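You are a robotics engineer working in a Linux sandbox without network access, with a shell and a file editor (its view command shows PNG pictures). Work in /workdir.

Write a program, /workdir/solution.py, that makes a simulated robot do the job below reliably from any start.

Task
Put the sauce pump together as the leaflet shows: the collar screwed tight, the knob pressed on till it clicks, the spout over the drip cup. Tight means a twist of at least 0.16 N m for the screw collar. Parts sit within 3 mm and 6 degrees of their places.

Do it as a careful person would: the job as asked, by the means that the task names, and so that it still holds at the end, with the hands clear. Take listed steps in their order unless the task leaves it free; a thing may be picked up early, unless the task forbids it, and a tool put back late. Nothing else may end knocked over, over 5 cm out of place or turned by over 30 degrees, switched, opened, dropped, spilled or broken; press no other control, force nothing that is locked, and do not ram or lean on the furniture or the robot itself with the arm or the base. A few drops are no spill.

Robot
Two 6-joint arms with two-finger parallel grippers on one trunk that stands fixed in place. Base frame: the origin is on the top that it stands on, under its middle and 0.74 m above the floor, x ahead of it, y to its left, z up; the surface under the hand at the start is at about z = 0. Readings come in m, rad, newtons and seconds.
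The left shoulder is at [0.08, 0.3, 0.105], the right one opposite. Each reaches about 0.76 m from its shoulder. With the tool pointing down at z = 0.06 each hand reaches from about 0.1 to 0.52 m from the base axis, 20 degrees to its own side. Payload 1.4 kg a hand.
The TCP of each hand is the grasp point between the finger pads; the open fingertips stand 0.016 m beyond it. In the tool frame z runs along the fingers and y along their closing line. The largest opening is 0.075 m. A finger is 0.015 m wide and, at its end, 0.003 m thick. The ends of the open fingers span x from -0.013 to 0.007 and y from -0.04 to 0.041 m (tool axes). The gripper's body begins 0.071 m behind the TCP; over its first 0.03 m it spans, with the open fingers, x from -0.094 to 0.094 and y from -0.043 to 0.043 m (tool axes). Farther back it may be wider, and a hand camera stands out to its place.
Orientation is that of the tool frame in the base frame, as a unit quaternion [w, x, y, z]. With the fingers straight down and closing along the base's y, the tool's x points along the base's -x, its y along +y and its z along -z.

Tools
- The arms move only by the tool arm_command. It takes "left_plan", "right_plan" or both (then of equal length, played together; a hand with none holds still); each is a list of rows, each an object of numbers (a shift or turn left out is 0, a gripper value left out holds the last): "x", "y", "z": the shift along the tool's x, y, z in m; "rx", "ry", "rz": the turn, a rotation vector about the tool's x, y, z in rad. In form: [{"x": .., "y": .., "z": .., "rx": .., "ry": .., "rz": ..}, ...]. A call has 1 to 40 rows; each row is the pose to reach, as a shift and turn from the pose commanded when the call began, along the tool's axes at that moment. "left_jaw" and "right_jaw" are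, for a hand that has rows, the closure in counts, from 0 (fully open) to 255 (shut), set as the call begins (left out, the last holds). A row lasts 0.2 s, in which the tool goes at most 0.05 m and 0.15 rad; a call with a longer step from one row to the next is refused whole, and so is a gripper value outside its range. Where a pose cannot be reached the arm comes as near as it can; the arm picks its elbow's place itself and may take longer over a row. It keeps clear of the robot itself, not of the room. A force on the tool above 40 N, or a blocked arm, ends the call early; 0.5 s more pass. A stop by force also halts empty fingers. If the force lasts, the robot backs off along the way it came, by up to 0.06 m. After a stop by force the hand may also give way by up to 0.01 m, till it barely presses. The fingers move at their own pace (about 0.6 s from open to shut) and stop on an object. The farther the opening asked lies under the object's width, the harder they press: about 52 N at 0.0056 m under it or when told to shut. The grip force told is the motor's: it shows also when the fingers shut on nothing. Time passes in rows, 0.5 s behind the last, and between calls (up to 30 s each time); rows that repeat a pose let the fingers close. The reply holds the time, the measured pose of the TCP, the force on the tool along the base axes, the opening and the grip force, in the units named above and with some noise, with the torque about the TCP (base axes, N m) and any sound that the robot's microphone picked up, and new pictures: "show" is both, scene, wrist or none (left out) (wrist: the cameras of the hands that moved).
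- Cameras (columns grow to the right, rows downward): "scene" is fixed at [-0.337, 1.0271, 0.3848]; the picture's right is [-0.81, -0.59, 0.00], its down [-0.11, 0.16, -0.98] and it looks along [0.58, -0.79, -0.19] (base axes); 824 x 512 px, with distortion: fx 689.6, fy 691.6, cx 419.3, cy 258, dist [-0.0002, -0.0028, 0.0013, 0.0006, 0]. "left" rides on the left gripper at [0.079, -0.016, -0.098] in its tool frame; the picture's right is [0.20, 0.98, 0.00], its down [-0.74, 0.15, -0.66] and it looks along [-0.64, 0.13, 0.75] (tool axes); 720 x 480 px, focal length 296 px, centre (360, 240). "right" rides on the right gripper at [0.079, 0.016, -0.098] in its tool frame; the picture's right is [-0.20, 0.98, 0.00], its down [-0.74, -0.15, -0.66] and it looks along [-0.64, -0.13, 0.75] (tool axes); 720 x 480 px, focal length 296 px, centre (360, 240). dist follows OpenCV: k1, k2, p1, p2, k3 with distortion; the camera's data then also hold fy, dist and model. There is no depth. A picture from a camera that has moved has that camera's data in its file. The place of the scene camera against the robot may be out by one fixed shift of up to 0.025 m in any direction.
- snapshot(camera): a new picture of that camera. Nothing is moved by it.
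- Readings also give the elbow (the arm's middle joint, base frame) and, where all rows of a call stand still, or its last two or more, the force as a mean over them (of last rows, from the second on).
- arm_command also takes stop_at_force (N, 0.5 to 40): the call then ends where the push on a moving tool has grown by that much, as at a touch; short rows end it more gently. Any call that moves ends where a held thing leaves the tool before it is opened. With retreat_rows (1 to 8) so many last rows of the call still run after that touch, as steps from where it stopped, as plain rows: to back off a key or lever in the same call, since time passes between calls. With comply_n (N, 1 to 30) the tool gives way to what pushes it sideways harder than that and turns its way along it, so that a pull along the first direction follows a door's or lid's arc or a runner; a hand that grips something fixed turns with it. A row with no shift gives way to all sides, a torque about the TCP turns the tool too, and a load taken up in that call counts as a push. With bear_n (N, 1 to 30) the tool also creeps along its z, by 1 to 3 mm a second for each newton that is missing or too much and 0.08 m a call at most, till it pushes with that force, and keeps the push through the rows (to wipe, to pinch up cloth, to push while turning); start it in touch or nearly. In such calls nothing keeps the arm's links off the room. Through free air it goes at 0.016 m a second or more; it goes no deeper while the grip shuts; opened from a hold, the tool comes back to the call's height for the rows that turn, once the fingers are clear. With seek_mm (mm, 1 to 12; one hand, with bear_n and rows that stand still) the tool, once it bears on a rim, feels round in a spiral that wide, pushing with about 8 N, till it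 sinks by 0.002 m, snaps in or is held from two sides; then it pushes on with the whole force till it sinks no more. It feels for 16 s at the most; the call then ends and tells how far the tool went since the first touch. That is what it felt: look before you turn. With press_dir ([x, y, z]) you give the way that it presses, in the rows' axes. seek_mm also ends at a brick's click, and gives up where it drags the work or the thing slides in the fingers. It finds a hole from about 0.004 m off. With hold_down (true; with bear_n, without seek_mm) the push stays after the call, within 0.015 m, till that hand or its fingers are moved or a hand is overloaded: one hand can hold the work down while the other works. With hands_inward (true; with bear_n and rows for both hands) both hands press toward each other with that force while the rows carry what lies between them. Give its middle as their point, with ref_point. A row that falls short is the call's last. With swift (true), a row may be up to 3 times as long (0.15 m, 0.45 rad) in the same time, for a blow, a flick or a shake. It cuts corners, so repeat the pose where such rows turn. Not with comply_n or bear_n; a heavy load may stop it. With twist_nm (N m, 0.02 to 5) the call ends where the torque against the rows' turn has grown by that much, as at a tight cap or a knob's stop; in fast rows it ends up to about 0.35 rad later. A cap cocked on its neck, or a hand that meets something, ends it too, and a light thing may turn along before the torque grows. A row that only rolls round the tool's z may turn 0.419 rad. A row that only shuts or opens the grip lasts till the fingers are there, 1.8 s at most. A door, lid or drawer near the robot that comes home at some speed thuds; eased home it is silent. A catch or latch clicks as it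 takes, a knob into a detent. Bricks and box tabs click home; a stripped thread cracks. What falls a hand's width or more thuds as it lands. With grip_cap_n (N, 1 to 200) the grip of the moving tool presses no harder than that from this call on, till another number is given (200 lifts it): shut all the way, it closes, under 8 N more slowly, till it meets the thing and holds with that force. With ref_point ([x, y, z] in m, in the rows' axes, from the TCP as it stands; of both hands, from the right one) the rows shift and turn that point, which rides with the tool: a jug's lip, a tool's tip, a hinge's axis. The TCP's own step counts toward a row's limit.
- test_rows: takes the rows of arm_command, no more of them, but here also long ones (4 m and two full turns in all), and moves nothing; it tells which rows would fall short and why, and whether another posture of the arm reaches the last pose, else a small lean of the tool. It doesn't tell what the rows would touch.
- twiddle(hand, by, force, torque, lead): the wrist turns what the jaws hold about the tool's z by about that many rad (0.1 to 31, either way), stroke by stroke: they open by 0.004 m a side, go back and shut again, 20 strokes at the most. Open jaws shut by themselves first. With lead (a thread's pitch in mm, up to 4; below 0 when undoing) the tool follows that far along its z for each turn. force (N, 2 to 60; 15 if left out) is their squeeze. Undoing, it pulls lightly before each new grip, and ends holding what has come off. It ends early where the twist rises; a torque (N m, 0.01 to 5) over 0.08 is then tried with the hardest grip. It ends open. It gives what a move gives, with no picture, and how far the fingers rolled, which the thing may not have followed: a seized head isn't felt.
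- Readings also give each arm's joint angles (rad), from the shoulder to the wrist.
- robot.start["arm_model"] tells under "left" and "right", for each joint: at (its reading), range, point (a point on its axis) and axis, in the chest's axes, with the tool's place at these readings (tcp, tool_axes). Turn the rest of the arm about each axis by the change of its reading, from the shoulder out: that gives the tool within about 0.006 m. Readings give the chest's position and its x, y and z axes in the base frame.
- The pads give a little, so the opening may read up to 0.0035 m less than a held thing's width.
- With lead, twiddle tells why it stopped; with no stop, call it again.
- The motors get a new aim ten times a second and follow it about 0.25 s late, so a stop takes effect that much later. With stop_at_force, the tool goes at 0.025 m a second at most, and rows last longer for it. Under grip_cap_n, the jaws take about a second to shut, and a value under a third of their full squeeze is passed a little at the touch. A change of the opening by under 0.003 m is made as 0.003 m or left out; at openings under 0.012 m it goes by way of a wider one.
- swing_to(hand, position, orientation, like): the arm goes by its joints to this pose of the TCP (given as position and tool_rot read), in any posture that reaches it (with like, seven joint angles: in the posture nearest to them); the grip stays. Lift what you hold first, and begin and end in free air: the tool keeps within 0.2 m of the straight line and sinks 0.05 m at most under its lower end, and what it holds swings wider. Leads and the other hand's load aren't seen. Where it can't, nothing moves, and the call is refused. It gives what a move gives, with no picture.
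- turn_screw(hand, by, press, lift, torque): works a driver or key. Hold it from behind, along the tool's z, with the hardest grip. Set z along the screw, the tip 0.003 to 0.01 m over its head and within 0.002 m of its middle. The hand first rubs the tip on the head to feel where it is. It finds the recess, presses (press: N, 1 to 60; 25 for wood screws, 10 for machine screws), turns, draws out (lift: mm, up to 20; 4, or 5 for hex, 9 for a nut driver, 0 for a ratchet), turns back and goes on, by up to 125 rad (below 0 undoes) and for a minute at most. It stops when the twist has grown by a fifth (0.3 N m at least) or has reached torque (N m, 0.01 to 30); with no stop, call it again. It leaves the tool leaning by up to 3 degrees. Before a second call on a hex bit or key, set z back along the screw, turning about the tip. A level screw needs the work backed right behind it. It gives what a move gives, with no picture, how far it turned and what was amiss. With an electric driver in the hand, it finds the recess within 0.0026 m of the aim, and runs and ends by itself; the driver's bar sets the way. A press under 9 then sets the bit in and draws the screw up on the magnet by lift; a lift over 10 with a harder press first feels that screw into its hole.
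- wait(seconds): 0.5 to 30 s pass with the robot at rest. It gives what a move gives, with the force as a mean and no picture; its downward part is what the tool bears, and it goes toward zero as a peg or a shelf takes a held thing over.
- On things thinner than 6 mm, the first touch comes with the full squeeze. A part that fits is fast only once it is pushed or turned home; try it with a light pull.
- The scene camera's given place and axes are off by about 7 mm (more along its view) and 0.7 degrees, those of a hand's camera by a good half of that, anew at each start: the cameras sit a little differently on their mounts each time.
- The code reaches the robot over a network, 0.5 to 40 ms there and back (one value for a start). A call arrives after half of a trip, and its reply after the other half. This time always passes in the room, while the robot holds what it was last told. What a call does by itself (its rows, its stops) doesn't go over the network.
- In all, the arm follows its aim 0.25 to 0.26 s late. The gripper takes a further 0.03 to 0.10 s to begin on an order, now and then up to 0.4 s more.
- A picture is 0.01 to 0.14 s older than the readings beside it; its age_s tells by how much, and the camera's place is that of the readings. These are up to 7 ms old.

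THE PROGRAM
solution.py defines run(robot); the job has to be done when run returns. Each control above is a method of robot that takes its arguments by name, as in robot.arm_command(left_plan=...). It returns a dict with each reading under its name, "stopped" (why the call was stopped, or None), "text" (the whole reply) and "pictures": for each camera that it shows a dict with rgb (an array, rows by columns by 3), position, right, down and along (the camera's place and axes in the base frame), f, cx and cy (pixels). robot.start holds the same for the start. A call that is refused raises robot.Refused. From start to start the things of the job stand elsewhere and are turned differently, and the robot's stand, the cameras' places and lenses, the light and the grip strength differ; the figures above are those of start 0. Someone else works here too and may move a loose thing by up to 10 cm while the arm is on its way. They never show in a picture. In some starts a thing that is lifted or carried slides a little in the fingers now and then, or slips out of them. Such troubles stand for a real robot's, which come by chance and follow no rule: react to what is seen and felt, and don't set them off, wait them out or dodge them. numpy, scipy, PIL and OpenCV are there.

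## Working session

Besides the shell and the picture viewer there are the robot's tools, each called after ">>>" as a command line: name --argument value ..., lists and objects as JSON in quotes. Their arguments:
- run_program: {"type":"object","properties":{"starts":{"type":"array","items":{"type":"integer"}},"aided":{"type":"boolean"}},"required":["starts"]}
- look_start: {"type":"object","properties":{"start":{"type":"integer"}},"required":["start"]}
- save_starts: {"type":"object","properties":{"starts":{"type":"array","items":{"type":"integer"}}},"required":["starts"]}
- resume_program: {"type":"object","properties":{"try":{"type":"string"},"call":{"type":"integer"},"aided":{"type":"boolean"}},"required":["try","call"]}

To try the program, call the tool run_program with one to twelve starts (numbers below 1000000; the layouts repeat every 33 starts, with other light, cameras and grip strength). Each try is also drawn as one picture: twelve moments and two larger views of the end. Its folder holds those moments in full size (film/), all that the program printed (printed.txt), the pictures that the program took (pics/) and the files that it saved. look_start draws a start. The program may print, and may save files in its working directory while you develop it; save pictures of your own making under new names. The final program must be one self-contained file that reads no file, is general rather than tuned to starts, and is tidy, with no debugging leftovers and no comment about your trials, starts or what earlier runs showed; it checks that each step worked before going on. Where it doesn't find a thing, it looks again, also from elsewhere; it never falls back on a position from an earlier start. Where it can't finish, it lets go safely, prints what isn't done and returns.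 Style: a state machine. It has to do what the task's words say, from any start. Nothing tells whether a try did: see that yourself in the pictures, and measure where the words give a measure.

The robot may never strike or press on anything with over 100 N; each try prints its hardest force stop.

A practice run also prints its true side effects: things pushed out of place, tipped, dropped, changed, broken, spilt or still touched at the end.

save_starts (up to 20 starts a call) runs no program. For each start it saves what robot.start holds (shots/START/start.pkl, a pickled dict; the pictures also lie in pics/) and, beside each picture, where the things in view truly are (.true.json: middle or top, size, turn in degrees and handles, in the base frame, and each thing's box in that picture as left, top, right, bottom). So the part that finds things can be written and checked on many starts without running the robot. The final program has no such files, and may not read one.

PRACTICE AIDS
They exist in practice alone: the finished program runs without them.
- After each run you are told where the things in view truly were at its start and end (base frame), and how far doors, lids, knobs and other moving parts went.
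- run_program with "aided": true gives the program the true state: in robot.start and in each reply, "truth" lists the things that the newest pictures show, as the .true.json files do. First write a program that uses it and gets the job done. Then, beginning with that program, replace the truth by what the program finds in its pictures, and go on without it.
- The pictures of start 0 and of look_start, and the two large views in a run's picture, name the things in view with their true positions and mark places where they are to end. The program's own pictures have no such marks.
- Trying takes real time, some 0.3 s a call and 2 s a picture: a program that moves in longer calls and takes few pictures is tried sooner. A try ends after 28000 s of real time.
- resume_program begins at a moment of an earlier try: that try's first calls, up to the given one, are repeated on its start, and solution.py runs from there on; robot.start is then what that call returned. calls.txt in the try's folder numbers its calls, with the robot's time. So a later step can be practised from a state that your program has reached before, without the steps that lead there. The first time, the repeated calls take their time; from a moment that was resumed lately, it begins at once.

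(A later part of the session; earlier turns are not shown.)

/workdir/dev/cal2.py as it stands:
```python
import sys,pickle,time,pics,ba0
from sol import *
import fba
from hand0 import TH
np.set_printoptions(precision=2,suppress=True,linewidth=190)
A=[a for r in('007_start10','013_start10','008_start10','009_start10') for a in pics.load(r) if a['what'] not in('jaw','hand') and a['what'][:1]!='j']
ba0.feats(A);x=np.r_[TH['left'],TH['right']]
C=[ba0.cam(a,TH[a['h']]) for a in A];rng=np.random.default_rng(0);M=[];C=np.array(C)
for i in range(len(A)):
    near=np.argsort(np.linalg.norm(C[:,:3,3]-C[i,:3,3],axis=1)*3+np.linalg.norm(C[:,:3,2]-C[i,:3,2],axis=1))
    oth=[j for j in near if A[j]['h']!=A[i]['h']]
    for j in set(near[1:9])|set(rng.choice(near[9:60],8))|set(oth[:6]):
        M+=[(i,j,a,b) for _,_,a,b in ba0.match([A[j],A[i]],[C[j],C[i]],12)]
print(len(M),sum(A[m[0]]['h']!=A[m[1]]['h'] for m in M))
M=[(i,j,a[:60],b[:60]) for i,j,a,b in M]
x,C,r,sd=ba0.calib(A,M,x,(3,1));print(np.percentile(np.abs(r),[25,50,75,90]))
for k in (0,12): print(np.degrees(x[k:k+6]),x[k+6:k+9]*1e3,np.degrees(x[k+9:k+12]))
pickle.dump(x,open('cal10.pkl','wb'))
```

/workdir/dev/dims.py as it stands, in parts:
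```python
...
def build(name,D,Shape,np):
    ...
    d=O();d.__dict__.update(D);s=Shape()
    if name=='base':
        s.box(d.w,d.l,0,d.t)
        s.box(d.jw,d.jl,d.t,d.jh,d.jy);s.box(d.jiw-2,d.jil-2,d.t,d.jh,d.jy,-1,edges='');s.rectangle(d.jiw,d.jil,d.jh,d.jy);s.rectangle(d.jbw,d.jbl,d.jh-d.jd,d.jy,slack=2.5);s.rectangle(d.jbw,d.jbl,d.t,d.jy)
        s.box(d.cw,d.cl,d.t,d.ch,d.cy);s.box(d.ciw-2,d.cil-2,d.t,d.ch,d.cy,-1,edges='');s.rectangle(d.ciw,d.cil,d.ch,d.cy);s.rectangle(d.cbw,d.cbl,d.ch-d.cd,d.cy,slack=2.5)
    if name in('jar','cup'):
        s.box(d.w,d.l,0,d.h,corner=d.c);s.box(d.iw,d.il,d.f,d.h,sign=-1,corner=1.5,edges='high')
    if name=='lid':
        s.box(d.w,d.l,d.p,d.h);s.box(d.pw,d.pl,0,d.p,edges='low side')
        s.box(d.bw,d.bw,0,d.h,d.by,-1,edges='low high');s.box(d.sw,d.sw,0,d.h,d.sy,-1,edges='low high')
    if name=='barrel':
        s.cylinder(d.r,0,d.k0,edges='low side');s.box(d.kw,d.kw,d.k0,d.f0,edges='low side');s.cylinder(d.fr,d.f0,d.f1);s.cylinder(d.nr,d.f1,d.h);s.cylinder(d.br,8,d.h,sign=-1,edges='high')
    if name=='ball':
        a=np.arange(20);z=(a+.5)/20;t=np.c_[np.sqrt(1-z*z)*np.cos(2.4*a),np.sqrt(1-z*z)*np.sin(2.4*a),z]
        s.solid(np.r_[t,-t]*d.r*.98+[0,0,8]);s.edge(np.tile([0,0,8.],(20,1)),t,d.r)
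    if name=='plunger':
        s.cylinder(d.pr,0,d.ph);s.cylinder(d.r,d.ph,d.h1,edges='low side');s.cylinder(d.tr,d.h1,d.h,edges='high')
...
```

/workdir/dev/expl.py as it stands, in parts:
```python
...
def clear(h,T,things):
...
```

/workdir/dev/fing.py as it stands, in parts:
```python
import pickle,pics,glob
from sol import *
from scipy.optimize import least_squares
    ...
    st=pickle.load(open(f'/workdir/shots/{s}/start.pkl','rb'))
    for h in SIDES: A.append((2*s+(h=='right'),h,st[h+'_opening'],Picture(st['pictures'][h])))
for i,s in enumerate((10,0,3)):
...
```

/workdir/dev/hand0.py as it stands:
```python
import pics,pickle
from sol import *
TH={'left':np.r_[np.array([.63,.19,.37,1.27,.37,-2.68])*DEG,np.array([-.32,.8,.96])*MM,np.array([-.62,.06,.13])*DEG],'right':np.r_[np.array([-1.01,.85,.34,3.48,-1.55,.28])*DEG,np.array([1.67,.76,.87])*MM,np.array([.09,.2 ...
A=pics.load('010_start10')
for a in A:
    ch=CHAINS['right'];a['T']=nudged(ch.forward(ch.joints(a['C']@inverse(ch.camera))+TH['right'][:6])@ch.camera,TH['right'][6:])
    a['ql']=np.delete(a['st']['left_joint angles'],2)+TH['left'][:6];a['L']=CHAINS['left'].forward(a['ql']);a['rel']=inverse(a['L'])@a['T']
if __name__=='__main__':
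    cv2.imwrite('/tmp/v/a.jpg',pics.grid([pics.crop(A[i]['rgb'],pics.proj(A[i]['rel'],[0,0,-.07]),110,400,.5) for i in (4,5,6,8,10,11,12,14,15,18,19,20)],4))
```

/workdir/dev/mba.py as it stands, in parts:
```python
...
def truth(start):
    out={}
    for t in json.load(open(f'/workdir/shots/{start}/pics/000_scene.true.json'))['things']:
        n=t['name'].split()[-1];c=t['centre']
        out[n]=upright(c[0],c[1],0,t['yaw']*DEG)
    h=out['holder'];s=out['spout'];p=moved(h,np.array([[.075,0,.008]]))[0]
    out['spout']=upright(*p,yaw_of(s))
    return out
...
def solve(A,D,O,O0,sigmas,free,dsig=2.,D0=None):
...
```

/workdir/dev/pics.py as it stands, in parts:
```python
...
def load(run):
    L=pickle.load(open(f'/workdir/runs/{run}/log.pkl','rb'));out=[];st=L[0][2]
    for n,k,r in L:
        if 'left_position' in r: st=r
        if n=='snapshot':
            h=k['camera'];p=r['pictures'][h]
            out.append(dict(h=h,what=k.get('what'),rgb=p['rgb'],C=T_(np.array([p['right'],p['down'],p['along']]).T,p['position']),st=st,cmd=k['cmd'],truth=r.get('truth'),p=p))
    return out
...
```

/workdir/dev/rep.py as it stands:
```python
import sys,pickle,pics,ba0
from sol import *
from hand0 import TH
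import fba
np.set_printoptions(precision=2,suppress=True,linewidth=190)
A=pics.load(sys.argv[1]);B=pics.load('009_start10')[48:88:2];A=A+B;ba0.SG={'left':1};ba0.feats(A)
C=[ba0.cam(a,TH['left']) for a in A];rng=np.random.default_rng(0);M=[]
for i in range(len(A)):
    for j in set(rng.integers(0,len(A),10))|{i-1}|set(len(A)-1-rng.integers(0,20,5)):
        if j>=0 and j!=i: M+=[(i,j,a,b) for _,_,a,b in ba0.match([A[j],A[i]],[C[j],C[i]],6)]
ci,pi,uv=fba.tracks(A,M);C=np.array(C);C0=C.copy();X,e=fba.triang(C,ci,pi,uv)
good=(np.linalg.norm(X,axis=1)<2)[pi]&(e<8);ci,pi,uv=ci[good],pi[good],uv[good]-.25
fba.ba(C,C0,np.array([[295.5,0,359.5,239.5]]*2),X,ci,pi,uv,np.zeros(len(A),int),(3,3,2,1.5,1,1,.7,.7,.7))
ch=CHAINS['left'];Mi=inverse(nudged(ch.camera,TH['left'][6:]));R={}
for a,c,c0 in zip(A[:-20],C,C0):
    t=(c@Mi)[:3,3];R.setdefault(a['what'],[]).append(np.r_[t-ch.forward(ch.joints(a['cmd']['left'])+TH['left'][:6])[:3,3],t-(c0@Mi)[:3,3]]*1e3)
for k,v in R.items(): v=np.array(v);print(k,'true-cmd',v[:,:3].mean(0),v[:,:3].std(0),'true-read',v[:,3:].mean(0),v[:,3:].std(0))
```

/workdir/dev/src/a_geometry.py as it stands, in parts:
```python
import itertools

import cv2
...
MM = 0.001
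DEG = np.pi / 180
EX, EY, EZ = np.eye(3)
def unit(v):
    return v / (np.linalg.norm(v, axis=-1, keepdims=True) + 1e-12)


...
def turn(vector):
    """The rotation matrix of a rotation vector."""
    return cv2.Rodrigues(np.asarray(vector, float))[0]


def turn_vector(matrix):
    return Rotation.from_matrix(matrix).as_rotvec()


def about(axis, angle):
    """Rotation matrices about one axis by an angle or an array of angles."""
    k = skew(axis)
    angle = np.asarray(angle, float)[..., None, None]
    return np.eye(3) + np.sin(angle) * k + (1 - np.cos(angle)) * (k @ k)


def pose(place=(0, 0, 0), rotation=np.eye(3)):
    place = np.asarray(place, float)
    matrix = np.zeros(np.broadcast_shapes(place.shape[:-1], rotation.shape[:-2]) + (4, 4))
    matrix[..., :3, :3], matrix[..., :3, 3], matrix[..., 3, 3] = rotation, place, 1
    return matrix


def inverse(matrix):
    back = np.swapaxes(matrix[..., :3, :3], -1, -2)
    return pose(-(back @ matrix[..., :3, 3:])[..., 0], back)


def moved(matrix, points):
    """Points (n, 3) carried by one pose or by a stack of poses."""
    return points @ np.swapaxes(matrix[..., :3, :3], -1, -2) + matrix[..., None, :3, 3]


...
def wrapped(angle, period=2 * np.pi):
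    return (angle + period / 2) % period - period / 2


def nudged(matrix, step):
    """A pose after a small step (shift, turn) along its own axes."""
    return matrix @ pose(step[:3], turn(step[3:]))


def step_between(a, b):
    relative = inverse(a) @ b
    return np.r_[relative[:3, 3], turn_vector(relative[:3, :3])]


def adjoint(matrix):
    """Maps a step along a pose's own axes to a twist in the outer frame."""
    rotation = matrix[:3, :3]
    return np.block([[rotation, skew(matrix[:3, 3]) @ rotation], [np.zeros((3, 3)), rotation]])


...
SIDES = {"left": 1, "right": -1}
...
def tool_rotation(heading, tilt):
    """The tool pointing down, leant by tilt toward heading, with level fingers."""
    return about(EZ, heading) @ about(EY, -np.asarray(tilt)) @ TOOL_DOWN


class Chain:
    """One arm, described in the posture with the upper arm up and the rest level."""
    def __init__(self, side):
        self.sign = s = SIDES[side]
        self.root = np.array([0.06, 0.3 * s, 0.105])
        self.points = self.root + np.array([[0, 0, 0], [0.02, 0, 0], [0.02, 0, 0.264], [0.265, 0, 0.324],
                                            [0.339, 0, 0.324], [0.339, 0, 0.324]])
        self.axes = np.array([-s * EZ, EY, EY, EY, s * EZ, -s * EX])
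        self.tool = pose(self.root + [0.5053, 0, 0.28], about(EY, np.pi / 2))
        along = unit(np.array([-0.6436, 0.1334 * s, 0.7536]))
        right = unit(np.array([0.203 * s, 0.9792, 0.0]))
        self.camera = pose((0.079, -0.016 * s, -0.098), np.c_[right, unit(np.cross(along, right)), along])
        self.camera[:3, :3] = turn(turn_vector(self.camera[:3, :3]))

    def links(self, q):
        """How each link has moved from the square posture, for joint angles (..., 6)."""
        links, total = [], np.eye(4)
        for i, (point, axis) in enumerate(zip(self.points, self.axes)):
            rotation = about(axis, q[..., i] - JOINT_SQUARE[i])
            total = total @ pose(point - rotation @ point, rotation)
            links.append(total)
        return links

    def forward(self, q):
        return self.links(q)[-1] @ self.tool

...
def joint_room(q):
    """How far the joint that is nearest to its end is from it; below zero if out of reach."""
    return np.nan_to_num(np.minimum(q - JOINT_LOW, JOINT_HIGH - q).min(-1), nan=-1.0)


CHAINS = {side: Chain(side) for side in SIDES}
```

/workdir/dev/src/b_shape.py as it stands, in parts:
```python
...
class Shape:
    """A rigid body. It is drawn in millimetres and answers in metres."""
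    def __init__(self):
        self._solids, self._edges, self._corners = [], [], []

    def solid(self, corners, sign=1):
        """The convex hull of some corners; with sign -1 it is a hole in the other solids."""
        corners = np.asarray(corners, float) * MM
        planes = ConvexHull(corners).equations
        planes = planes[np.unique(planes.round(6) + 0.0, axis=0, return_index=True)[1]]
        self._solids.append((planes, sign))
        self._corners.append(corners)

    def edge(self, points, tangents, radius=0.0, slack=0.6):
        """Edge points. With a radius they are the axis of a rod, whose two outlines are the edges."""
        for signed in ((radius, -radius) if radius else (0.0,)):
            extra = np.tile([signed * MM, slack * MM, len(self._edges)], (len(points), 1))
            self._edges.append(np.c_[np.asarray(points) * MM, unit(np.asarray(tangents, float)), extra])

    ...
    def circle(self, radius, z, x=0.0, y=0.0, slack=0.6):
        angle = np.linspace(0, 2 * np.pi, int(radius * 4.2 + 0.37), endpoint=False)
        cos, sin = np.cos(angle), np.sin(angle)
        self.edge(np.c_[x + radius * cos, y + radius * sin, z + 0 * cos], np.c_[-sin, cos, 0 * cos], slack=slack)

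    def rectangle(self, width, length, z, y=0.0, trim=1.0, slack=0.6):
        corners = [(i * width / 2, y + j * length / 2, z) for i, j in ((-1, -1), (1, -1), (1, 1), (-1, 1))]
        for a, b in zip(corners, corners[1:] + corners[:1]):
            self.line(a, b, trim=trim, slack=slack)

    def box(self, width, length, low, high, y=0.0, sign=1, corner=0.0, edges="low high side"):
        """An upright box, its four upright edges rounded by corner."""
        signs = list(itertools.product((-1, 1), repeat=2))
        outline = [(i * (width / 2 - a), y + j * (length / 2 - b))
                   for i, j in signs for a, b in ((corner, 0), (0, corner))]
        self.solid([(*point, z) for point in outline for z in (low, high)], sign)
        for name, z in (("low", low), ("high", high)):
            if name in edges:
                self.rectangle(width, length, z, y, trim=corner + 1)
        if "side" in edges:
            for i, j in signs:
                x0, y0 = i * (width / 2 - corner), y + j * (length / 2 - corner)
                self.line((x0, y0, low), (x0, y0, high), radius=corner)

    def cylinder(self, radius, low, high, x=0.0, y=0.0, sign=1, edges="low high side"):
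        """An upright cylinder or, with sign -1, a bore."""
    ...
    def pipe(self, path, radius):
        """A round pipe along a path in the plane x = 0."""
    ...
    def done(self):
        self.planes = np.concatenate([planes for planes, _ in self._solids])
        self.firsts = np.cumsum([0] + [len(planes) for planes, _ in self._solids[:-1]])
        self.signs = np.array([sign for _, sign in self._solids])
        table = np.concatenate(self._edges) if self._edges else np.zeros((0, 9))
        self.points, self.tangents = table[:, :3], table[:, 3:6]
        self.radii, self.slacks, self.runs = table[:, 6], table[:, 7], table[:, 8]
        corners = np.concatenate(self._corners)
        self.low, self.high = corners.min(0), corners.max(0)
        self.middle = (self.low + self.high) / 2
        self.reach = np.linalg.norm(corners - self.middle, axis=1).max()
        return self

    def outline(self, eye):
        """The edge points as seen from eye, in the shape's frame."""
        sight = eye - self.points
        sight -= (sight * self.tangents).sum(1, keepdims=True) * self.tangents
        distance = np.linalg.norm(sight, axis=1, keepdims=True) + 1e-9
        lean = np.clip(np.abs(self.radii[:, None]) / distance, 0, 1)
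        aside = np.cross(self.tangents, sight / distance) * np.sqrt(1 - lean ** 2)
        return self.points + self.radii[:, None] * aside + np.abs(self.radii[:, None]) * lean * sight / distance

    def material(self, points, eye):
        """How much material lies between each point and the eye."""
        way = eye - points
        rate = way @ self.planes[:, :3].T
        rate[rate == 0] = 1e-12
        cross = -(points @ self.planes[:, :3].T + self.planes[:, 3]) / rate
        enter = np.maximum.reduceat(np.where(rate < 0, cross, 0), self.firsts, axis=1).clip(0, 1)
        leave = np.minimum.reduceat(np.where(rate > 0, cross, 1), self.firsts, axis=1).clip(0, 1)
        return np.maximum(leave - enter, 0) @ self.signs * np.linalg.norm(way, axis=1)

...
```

View /tmp/v/a.jpg

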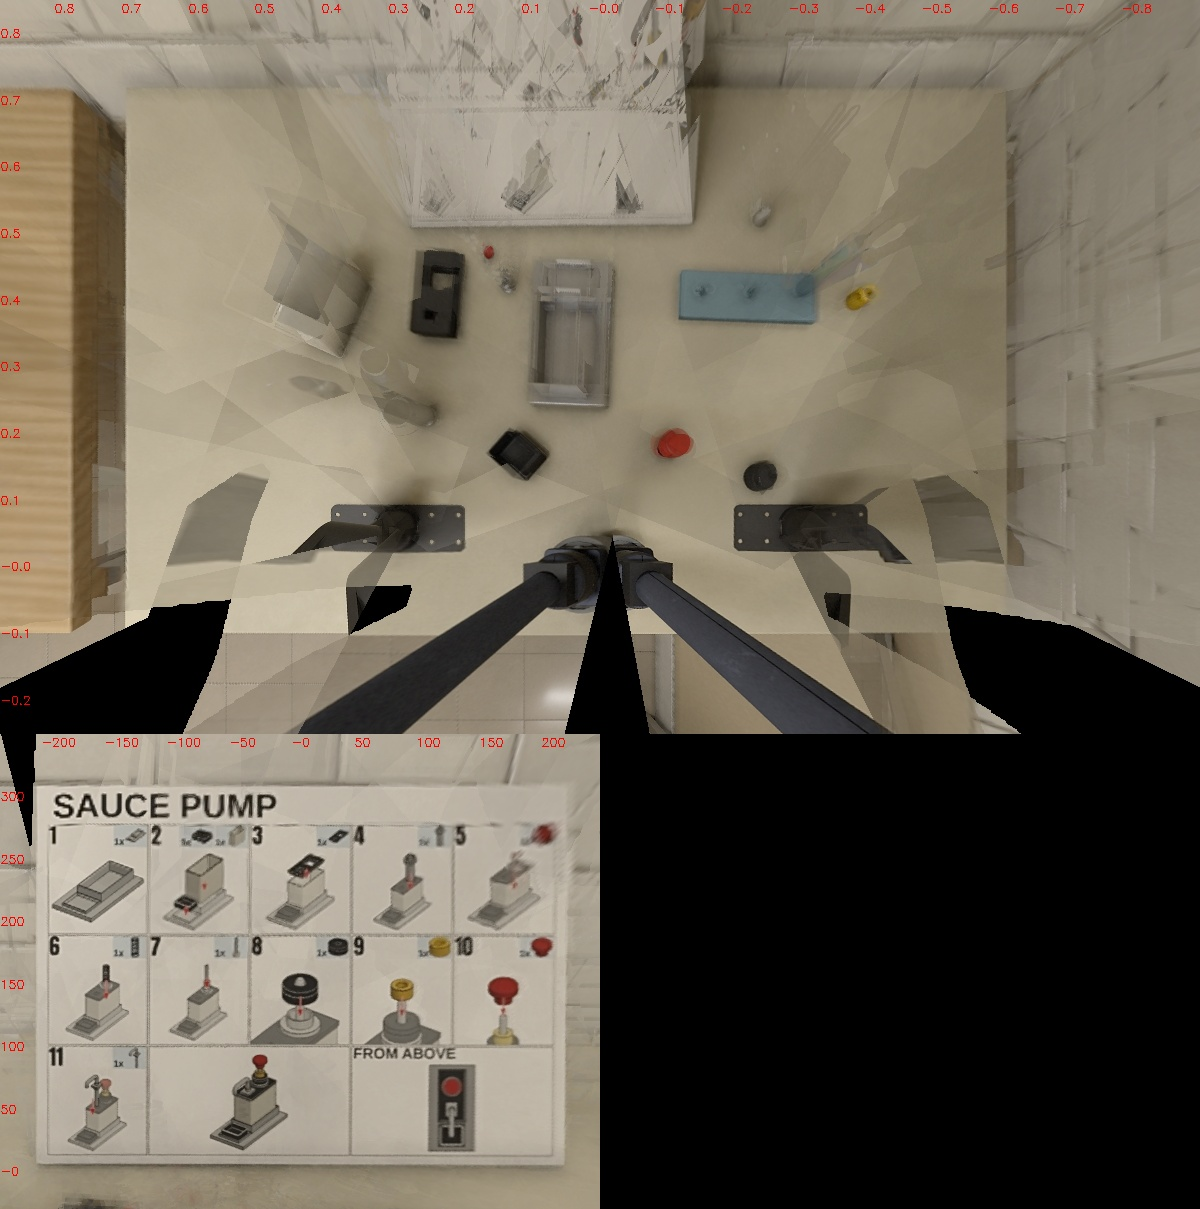

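```bash
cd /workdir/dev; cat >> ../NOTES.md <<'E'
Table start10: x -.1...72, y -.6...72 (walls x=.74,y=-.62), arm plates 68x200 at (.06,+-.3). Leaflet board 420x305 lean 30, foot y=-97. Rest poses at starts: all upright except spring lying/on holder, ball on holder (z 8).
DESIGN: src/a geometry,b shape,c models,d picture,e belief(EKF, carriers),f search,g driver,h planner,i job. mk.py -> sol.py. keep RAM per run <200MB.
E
python - <<'E'
import re
s=open('src/a_geometry.py').read()
s=s.replace("import itertools\n","import functools\nimport itertools\n")
i=s.index("        along = unit(np.array([-0.6436");j=s.index("    def links")
s=s[:i]+"\n"+s[j:]
s=s.replace('''

CHAINS = {side: Chain(side) for side in SIDES}
''','')
s=s.rstrip()+"\n\n\n"
open('/workdir/dev/old_sol.py','w').write(open('sol.py').read())
open('src/a_geometry.py','w').write(s)
s=open('src/b_shape.py').read()
s=s.replace('''    def outline(self, eye):
        """The edge points as seen from eye, in the shape's frame."""
        sight = eye - self.points
        sight -= (sight * self.tangents).sum(1, keepdims=True) * self.tangents
        distance = np.linalg.norm(sight, axis=1, keepdims=True) + 1e-9
        lean = np.clip(np.abs(self.radii[:, None]) / distance, 0, 1)
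        aside = np.cross(self.tangents, sight / distance) * np.sqrt(1 - lean ** 2)
        return self.points + self.radii[:, None] * aside + np.abs(self.radii[:, None]) * lean * sight / distance
''','''    def outline(self, eye):
        """The edge points as seen from eye, in the shape's frame."""
        sight, radii = eye - self.points, self.radii[:, None]
        sight -= (sight * self.tangents).sum(1, keepdims=True) * self.tangents
        distance = np.linalg.norm(sight, axis=1, keepdims=True) + 1e-9
        lean = np.clip(np.abs(radii) / distance, 0, 1)
        aside = np.cross(self.tangents, sight / distance) * np.sqrt(1 - lean ** 2)
        return self.points + radii * aside + np.abs(radii) * lean * sight / distance
''')
s=s.replace("self._solids, self._edges, self._corners = [], [], []","self._solids, self._edges, self.hulls = [], [], []\n        self.airy = False").replace("self._corners.append(corners)","self.hulls.append(corners)").replace("np.concatenate(self._corners)","np.concatenate(self.hulls)")
s=s.replace('''        way = eye - points
        rate''','''        way = eye - points
        if self.airy:
            return np.zeros(len(points))
        rate''')
open('src/b_shape.py','w').write(s.rstrip()+"\n\n\n")
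E
sed -i 's/^from sol import \*/from old_sol import */' mba.py fba.py hand0.py fing.py cal2.py rep.py kin1.py
cat > src/c_models.py <<'E'
# ---------------------------------------------------------------------------
# The things of the job. Each stands on z = 0; +y is the pump's back.
# ---------------------------------------------------------------------------

def base_shape():
    shape = Shape()
    shape.box(110, 210, 0, 12)
    for length, y, top, bevel in ((122, 30, 37, 3.5), (52, -66.7, 18.2, 3)):
        shape.box(68, length + 8, 12, top, y)
        shape.box(62, length + 2, 12, top, y, sign=-1, edges="")
        shape.rectangle(64, length + 4, top, y)
        shape.rectangle(60, length, top - bevel, y, slack=2.5)
    shape.rectangle(60, 122, 12, 30)
    return shape.done()


def tub_shape(width, length, height, wall):
    shape = Shape()
    shape.box(width, length, 0, height, corner=4)
    shape.box(width - 2 * wall, length - 2 * wall, 3, height, sign=-1, corner=1.5, edges="high")
    return shape.done()


def lid_shape():
    shape = Shape()
    shape.box(58, 120, 8, 14)
    shape.box(50, 112, 0, 8, edges="low side")
    shape.box(34.8, 34.8, 0, 14, 22, sign=-1, edges="low high")
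    shape.box(17.7, 17.7, 0, 14, -34, sign=-1, edges="low high")
    return shape.done()


def barrel_shape():
    shape = Shape()
    shape.cylinder(15.5, 0, 76, edges="low side")
    shape.box(33, 33, 76, 86, edges="low side")
    shape.cylinder(24, 86, 92)
    shape.cylinder(15.5, 92, 104)
    shape.cylinder(12.4, 8, 104, sign=-1, edges="high")
    return shape.done()


def ball_shape():
    shape, k = Shape(), np.arange(20)
    z = (k + 0.5) / 20
    ways = np.c_[np.sqrt(1 - z * z) * np.cos(2.4 * k), np.sqrt(1 - z * z) * np.sin(2.4 * k), z]
    shape.solid(np.r_[ways, -ways] * 7.6 + 8 * EZ)
    shape.edge(np.tile(8 * EZ, (20, 1)), ways, 7.7)
    return shape.done()


def spring_shape():
    shape, part = Shape(), np.linspace(0, 1, 300)
    shape.airy = True
    shape.cylinder(12, 0, 62, edges="")
    for angle, z in ((15 * np.pi * part, 1.3 + 59 * part), (2 * np.pi * part[:-1:7], 2), (2 * np.pi * part[:-1:7], 60)):
        wire = np.c_[10.3 * np.cos(angle), 10.3 * np.sin(angle), z + 0 * angle]
        shape.edge(wire, np.gradient(wire, axis=0), 1.0)
    return shape.done()


def plunger_shape():
    shape = Shape()
    shape.cylinder(11.8, 0, 13.4)
    shape.cylinder(4.95, 13.4, 82, edges="low side")
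    shape.cylinder(3.4, 82, 85, edges="high")
    return shape.done()


def bush_shape(radius, height, bore):
    shape = Shape()
    shape.cylinder(radius, 0, height)
    shape.cylinder(bore, 0, height, sign=-1, edges="high")
    return shape.done()


def knob_shape():
    shape = Shape()
    shape.cylinder(11.9, 0, 14.6, edges="low side")
    shape.cylinder(19.6, 14.6, 24.4)
    shape.cylinder(9, 24.4, 27.5, edges="")
    return shape.done()


def spout_shape():
    shape, bend = Shape(), np.linspace(0, np.pi / 2, 4)
    shape.cylinder(6, 0, 76, edges="low side")
    shape.box(16, 16, 76, 86, edges="low side")
    shape.box(26, 26, 86, 91.6)
    over = [(0, 13 * np.cos(a) - 13, 119.3 + 13 * np.sin(a)) for a in bend]
    down = [(0, -51.5 - 13 * np.sin(a), 119.3 + 13 * np.cos(a)) for a in bend]
    shape.pipe([(0, 0, 91.6)] + over + down + [(0, -64.5, 111.5)], 6)
    shape.circle(6, 111.5, y=-64.5)
    return shape.done()


def holder_shape():
    shape = Shape()
    shape.box(200, 70, 0, 6.5)
    shape.cylinder(10.6, 6.5, 58, 75.4, 10.2)
    shape.cylinder(6.6, 6.5, 25.4)
    shape.cylinder(6.6, 6.5, 14.6, -70)
    return shape.done()


def leaflet_shape():
    def on_board(across, up):
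        return across, -97 + up / 2, up * np.sqrt(0.75)

    shape = Shape()
    board = [on_board(across, up) for across in (-210, 210) for up in (0, 306)]
    shape.solid(board + [(-210, 97, 0), (210, 97, 0)])
    for up in (2, 100, 190, 280, 306):
        shape.line(on_board(-210, up), on_board(210, up), slack=5)
    for across in (-210, -121, 40, 210):
        shape.line(on_board(across, 10), on_board(across, 280), slack=5)
    return shape.done()


def trunk_shape():
    """The trunk and the plates under the two arms."""
    shape = Shape()
    shape.cylinder(55, 0, 130, edges="")
    shape.pipe([(0, 0, 100), (-130, 0, 520)], 30)
    for y in (-300, 300):
        shape.solid(list(itertools.product((25, 95), (y - 101, y + 101), (0, 6))))
    return shape.done()


def finger_shape(sign):
    """One finger, with its pad in the plane y = 0 of the tool frame."""
    shape = Shape()
    waist = [(9, 0, -40), (-57, 0, -40), (9, 17, -40), (-57, 20, -40)]
    tip = [(x, y, 13.5) for x in (-6, 7) for y in (0, 3)]
    root = [(x, y, z) for x in (-94, 9) for y in (0, 25) for z in (-53, -63)]
    for corners in (tip + waist, waist + root):
        shape.solid(np.array(corners) * [1, sign, 1])
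    return shape.done()


def palm_shape():
    """The rail behind the fingers, and the outlines that the wide open fingers show to the camera."""
    shape = Shape()
    shape.solid(list(itertools.product((-96, 11), (-62, 62), (-61, -90))))
    for sign in (-1, 1):
        for path in ([(-5.7, 0, 12.6), (-10, 0, 7.9), (-16.6, 0, 0.3), (-43.8, 0, -40.2)],
                     [(7.1, 2.8, 11.1), (8, 6.6, -14.2), (9.1, 20.1, -49)]):
            path = (np.array(path) + 37.5 * EY) * [1, sign, 1]
            for a, b in zip(path, path[1:]):
                shape.line(a, b, trim=1.5, slack=500)
    return shape.done()


FINGERS = {sign: finger_shape(sign) for sign in (-1, 1)}
STANDING = np.eye(4)


def lying(length, radius, other_radius=None):
    """How a round part of some length rests on its side."""
    slope = np.arctan2((other_radius or radius) - radius, length)
    rotation = about(EX, slope - np.pi / 2)
    return pose(np.array([0, -length / 2, radius * np.cos(slope)]) * MM, rotation)


class Kind:
    """What is known of a thing beforehand.

    colour: its colour class. core: points of it that show this colour from all sides (mm).
    period: the turn about z after which it is the same again, 0 for a round thing.
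    rests: its poses at rest on a flat top. decks: its own flat tops (width, length, y, z).
    """

    def __init__(self, shape, colour, core, period, rests=(STANDING,), decks=()):
        self.shape, self.colour, self.core = shape, colour, np.array(core, float) * MM
        self.period, self.rests, self.decks = period * DEG, rests, np.array(decks, float) * MM


KINDS = {
    "holder": Kind(holder_shape(), "teal", [(x, y, 6) for x in (-85, -35, 35, 90) for y in (-22, 22)], 360,
                   decks=[(200, 70, 0, 8)]),
    "lid": Kind(lid_shape(), "black", [(x, y, 12) for x in (-22, 22) for y in (-48, 0, 48)], 360,
                decks=[(58, 120, 0, 14)]),
    "knob": Kind(knob_shape(), "red", [(12, 0, 22), (-12, 0, 22), (0, 12, 22), (0, -12, 22)], 0),
    "ring": Kind(bush_shape(12.85, 13.2, 5.4), "yellow", [(8, 0, 9), (-8, 0, 9), (0, 8, 9), (0, -8, 9)], 0),
    "ball": Kind(ball_shape(), "red", [(0, 0, 8)], 0),
    "cup": Kind(tub_shape(57.5, 49.2, 19.7, 2), "black", [(x, y, 10) for x in (-19, 19) for y in (-15, 15)], 180),
    "collar": Kind(bush_shape(21, 17.5, 6.3), "black", [(12, 0, 12), (-12, 0, 12), (0, 12, 12), (0, -12, 12)], 0),
    "leaflet": Kind(leaflet_shape(), "pale", [(x, -72, 43) for x in (-120, 0, 120)], 360),
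    "base": Kind(base_shape(), "pale", [(0, y, 12) for y in (-70, 0, 70)], 360, decks=[(110, 210, 0, 12)]),
    "jar": Kind(tub_shape(57.8, 120, 100, 2.45), "pale", [(0, y, 50) for y in (-40, 0, 40)], 180),
    "spout": Kind(spout_shape(), "pale", [(0, 0, 88), (0, -32, 132)], 360),
    "barrel": Kind(barrel_shape(), "pale", [(0, 0, 20), (0, 0, 60)], 90),
    "plunger": Kind(plunger_shape(), "pale", [(0, 0, 7)], 0),
    "spring": Kind(spring_shape(), "pale", [(0, 0, 15), (0, 0, 45)], 0, rests=(STANDING, lying(62, 12))),
}
SOCKET = np.array([75.4, 10.2, 8]) * MM


E
cat > src/d_picture.py <<'E'
# ---------------------------------------------------------------------------
# Pictures and the edges in them.
# ---------------------------------------------------------------------------

OPPONENTS = np.array([[0.3, 0.5, 0.2], [1.2, 0.6, -1.8], [1.2, -1.2, 0.0]], np.float32)
BINS = 8


def sample(image, places):
    """The image at places (n, m, 2), interpolated."""
    return cv2.remap(image, places.astype(np.float32), None, cv2.INTER_LINEAR, borderMode=cv2.BORDER_REPLICATE)


def direction_bin(x, y):
    return np.rint(np.arctan2(y, x) * (BINS / np.pi)).astype(np.int32) % BINS


class Picture:
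    """One picture of a hand's camera, with the readings of its moment."""

    def __init__(self, data, arm):
        self.rgb = np.ascontiguousarray(data["rgb"][..., :3])
        self.focal = float(data["f"])
        self.centre = np.array([data["cx"], data["cy"]], float) - 0.5
        self.size = np.array(self.rgb.shape[1::-1])
        self.arm, self.opening = arm, arm.opening
        self.reading = arm.chain.joints(camera_pose(data) @ inverse(arm.mount))

    def project(self, local):
        return local[..., :2] / np.maximum(local[..., 2:], 1e-3) * self.focal + self.centre

    def inside(self, pixels, border=3):
        return ((pixels >= border) & (pixels <= self.size - 1 - border)).all(-1)

    def camera(self):
        return self.arm.camera_at(self.reading + self.arm.offsets)

    @functools.cached_property
    def hand(self):
        """Where the camera sees its own hand."""
        mask, back = np.zeros(self.rgb.shape[:2], np.uint8), inverse(self.arm.true_mount())
        for shape, place in self.arm.pieces(self.opening):
            for hull in shape.hulls:
                pixels = np.rint(self.project(moved(back @ place, hull))).astype(np.int32)
                cv2.fillConvexPoly(mask, cv2.convexHull(pixels), 1)
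        return cv2.dilate(mask, np.ones((7, 7), np.uint8)) + cv2.erode(mask, np.ones((7, 7), np.uint8))

    @functools.lru_cache(maxsize=2)
    def gradients(self):
        """The gradients of brightness and colour, in units of the picture's own grain."""
        level = float(np.median(self.rgb[::4, ::4][:45]))
        tones = cv2.transform(np.log(self.rgb.astype(np.float32) + max(0.6 * level, 20)), OPPONENTS)
        fine = np.dstack([cv2.GaussianBlur(tones[..., c], (0, 0), blur) for c, blur in enumerate((0.6, 1.0, 1.0))])
        fine -= cv2.GaussianBlur(tones, (0, 0), 3.5)
        gx, gy = cv2.Scharr(fine, -1, 1, 0, scale=1 / 32), cv2.Scharr(fine, -1, 0, 1, scale=1 / 32)
        grain = np.percentile(np.abs(gx[:180:2, ::3]).reshape(-1, 3), 35, axis=0) * 2.2
        grain = np.maximum(np.maximum(grain, 0.7 * grain[0]), 0.0012).astype(np.float32)
        return gx / grain, gy / grain

    def peaks(self, pixels, normals, reach):
        """The edges that cross each normal within reach: offsets and beliefs, both (n, m)."""
        offsets = np.arange(-reach - 1, reach + 1.01, 0.5)
        along = normals[:, None, ::-1] * [1, -1]
        places = pixels[:, None] + offsets[:, None] * normals[:, None]
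        gx, gy = (sum(sample(g, places + k * along) for k in (-1.3, 0, 1.3)) / 3 for g in self.gradients())
        nx, ny = normals.astype(np.float32).T[..., None, None]
        across = np.linalg.norm(gx * nx + gy * ny, axis=2)
        askew = np.linalg.norm(gx * ny - gy * nx, axis=2)
        across = cv2.GaussianBlur(across, (3, 1), 0)
        before, here, after = across[:, :-2], across[:, 1:-1], across[:, 2:]
        strongest = cv2.dilate(across, np.ones((1, 11), np.uint8))[:, 1:-1] + 1e-6
        belief = here ** 4 / (here ** 4 + 3.0 ** 4) * np.minimum(1.6 * here / strongest, 1) ** 2
        belief *= (here > before) & (here >= after) & (askew[:, 1:-1] < 0.55 * here + 0.8)
        refined = 0.25 * (before - after) / np.minimum(before - 2 * here + after, -1e-6)
        best = np.argsort(-belief, axis=1)[:, :max(4, int(reach * 0.7))]
        return (np.take_along_axis(offsets[1:-1] + refined.clip(-0.5, 0.5), best, 1),
                np.take_along_axis(belief, best, 1))

    @functools.cached_property
    def chamfer(self):
        """For each direction of the normal, every pixel's distance to such an edge, in quarter pixels."""
        gx, gy = self.gradients()
        cos = cv2.GaussianBlur((gx ** 2 - gy ** 2).sum(2), (0, 0), 0.8)
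        sin = cv2.GaussianBlur(2 * (gx * gy).sum(2), (0, 0), 0.8)
        size, angle = np.sqrt(np.hypot(cos, sin)) * 50, np.arctan2(sin, cos) / 2
        dx, dy = (np.clip(size * f(angle), -3e4, 3e4).astype(np.int16) for f in (np.cos, np.sin))
        edges = cv2.Canny(dx, dy, 110, 190, L2gradient=True) * (self.hand == 0)
        _, labels, stats, _ = cv2.connectedComponentsWithStats(edges)
        rows, columns = np.nonzero((edges > 0) & (stats[labels, cv2.CC_STAT_AREA] >= 6))
        maps = []
        for k in range(BINS):
            near = np.abs(wrapped(angle[rows, columns] - k * np.pi / BINS, np.pi)) < 0.85 * np.pi / BINS
            blank = np.ones(edges.shape, np.uint8)
            blank[rows[near], columns[near]] = 0
            maps.append(cv2.convertScaleAbs(cv2.distanceTransform(blank, cv2.DIST_L2, 3), alpha=4))
        return np.array(maps)

    def features(self):
        """Distinct spots outside the hand: their rays in the camera's frame and their descriptors."""
        grey = cv2.cvtColor(self.rgb, cv2.COLOR_RGB2GRAY)
        grey = cv2.convertScaleAbs(grey, alpha=130 / max(np.median(grey[:150]), 1))
        free = (cv2.dilate(self.hand, np.ones((17, 17), np.uint8)) == 0).astype(np.uint8)
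        spots, looks = cv2.SIFT_create(900, contrastThreshold=0.015).detectAndCompute(grey, free)
        if not spots:
            return np.zeros((0, 3)), np.zeros((0, 128), np.float32)
        flat = (np.array([spot.pt for spot in spots]) - 0.25 - self.centre) / self.focal
        return unit(np.c_[flat, np.ones(len(flat))]), np.sqrt(looks / looks.sum(1, keepdims=True))


def camera_pose(data):
    axes = np.array([data["right"], data["down"], data["along"]], float).T
    return pose(data["position"], turn(turn_vector(axes)))


E
cat > src/e_belief.py <<'E'
# ---------------------------------------------------------------------------
# Belief: one Kalman filter over the errors of both arms and the poses of all things.
# ---------------------------------------------------------------------------

OFFSETS, PLAY, MOUNT, FOOT = (slice(k, k + 6) for k in (0, 6, 12, 18))
STATES = 24 * len(SIDES) + 6 * len(KINDS)
PLAY_SPREAD = np.array([2.2, 1.6, 2.2, 2.2, 2.0, 2.0]) * 1e-3
ERROR_SPREAD = np.r_[np.array([1, 1, 1, 2.5, 2, 2.5]) * DEG, PLAY_SPREAD, np.array([2, 2, 3.5]) * MM,
                     [0.4 * DEG] * 3, [15 * MM] * 3, [0.8 * DEG] * 2, 0.01 * DEG]
DRIFT_PER_RADIAN = np.array([0.6, 0.8, 0.8, 1.6, 1.6, 1.2]) * 1e-3
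PALM = palm_shape()


def spread(shift, turn_degrees):
    """The covariance of a step, from its spreads in millimetres and degrees."""
    return np.diag(np.r_[np.broadcast_to(shift, 3) * MM, np.broadcast_to(turn_degrees, 3) * DEG] ** 2)


def tool_reading(reply, side):
    w, x, y, z = reply[f"{side}_tool_rot"]
    return pose(reply[f"{side}_position"], Rotation.from_quat([x, y, z, w]).as_matrix())


class Arm:
    """An arm's readings, and the errors that part them from where it truly is."""

    def __init__(self, side, first, start):
        self.side, self.chain, self.states = side, Chain(side), np.arange(first, first + 24)
        self.error = np.zeros(24)
        self.offsets = self.error[OFFSETS]
        self.mount = inverse(tool_reading(start, side)) @ camera_pose(start["pictures"][side])
        self.read(start)
        self.aim, self.aim_known = self.reading, False

    def read(self, reply):
        self.reading = self.chain.joints(tool_reading(reply, self.side))
        self.opening = reply[f"{self.side}_opening"]

    def foot(self):
        return nudged(pose(self.chain.root), self.error[FOOT]) @ pose(-self.chain.root)

    def true_mount(self):
        return nudged(self.mount, self.error[MOUNT])

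    def tool_at(self, q):
        return self.foot() @ self.chain.forward(q)

    def camera_at(self, q):
        return self.tool_at(q) @ self.true_mount()

    def joints_for(self, tool):
        return self.chain.joints(inverse(self.foot()) @ tool)

    def joints(self):
        return self.reading + self.offsets + self.error[PLAY]

    def world(self):
        return self.tool_at(self.joints())

    def twist(self, q=None, camera=False):
        """How the states move the tool or the camera."""
        q = self.joints() if q is None else q
        matrix = np.zeros((6, STATES))
        matrix[:, self.states[OFFSETS]] = matrix[:, self.states[PLAY]] = adjoint(self.foot()) @ self.chain.twists(q)
        matrix[:, self.states[FOOT]] = adjoint(self.foot() @ pose(self.chain.root))
        if camera:
            matrix[:, self.states[MOUNT]] = adjoint(self.camera_at(q))
        return matrix

    @staticmethod
    def pieces(opening):
        """The hand's shapes and their poses in the tool frame."""
        return [(PALM, np.eye(4))] + [(shape, pose(sign * opening / 2 * EY)) for sign, shape in FINGERS.items()]


class Body:
    """A thing and its pose on what carries it: the table (None), another thing or a hand."""

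    def __init__(self, name, shape, states=(), kind=None):
        self.name, self.shape, self.states, self.kind = name, shape, np.array(states, int), kind
        self.carrier = self.pose = None

    def world(self):
        return self.pose if self.carrier is None else self.carrier.world() @ self.pose

    def twist(self):
        matrix = np.zeros((6, STATES)) if self.carrier is None else self.carrier.twist()
        matrix[:, self.states] = adjoint(self.world())[:, :len(self.states)]
        return matrix

    def known(self):
        return self.pose is not None and (not isinstance(self.carrier, Body) or self.carrier.known())

    def rests_on(self, other):
        return self.carrier is other or (isinstance(self.carrier, Body) and self.carrier.rests_on(other))


class Edges:
    """The visible edge points of a shape in a picture, and how a step of the shape moves them."""

    def __init__(self, picture, camera, shape, place, screens, spacing=2.5):
        relative = inverse(camera) @ place
        points = shape.outline(inverse(relative)[:3, 3])
        local = moved(relative, points)
        pixels = picture.project(local)
        keep = np.flatnonzero((local[:, 2] > 0.04) & picture.inside(pixels, 5))
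        cells = (pixels[keep] / spacing).astype(int) @ [1, 1000] + 1000000 * shape.runs[keep].astype(int)
        keep = keep[np.unique(cells, return_index=True)[1]]
        if shape is not PALM:
            keep = keep[picture.hand[pixels[keep, 1].astype(int), pixels[keep, 0].astype(int)] != 1]
        material = np.zeros(len(keep))
        for other, where in [(shape, place)] + screens:
            back = inverse(where)
            targets, eye = moved(back @ place, points[keep]), (back @ camera)[:3, 3]
            ways = unit(targets - eye)
            near = np.linalg.norm(np.cross(other.middle - eye, ways), axis=1) < other.reach
            if near.any():
                material[near] += other.material(targets[near], eye)
        keep = keep[material < shape.slacks[keep]]
        local, tangents = local[keep], shape.tangents[keep] @ relative[:3, :3].T
        flat = local[:, :2] / local[:, 2:]
        self.pixels, self.count = pixels[keep], len(keep)
        self.normals = unit((tangents[:, :2] - flat * tangents[:, 2:])[:, ::-1] * [1, -1])
        pull = np.c_[self.normals, -(self.normals * flat).sum(1)] * picture.focal / local[:, 2:] @ relative[:3, :3]
        self.jacobian = np.c_[pull, np.cross(points[keep], pull)]

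    def weights(self):
        """Edges that lie too near to another to be told apart count little."""
        apart = self.pixels[:, None] - self.pixels
        across = np.abs((apart * self.normals[:, None]).sum(2))
        beside = (across > 0.5) & (across < 2.5) & ((apart ** 2).sum(2) < 10)
        return np.where((beside & (np.abs(self.normals @ self.normals.T) > 0.9)).any(1), 0.15, 1.0)


class Fit:
    """A shape fitted to one picture, within a given doubt of where it was thought to be."""

    def __init__(self, picture, camera, shape, place, screens, doubt):
        self.step, self.count, self.quality = np.zeros(6), 0, 0.0
        self.information, self.pull = np.zeros((6, 6)), np.zeros(6)
        root = np.linalg.cholesky(doubt + spread(0.01, 0.01))
        for attempt in range(3):
            start = self.step
            edges = Edges(picture, camera, shape, nudged(place, start), screens)
            if edges.count < 8:
                self.count = 0
                return
            vague = np.percentile(np.linalg.norm(edges.jacobian @ root, axis=1), 80) if attempt == 0 else 0.0
            offsets, beliefs = picture.peaks(edges.pixels, edges.normals, int(np.clip(3 * vague + 3, 6, 26)))
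            offsets = offsets + (edges.jacobian @ start)[:, None]
            if vague > 0.9:
                self.step = self.search(edges.jacobian, offsets, beliefs, root, vague)
            self.settle(edges, offsets, beliefs, root)
            if np.abs(edges.jacobian @ (self.step - start)).mean() < 1.2:
                break

    @staticmethod
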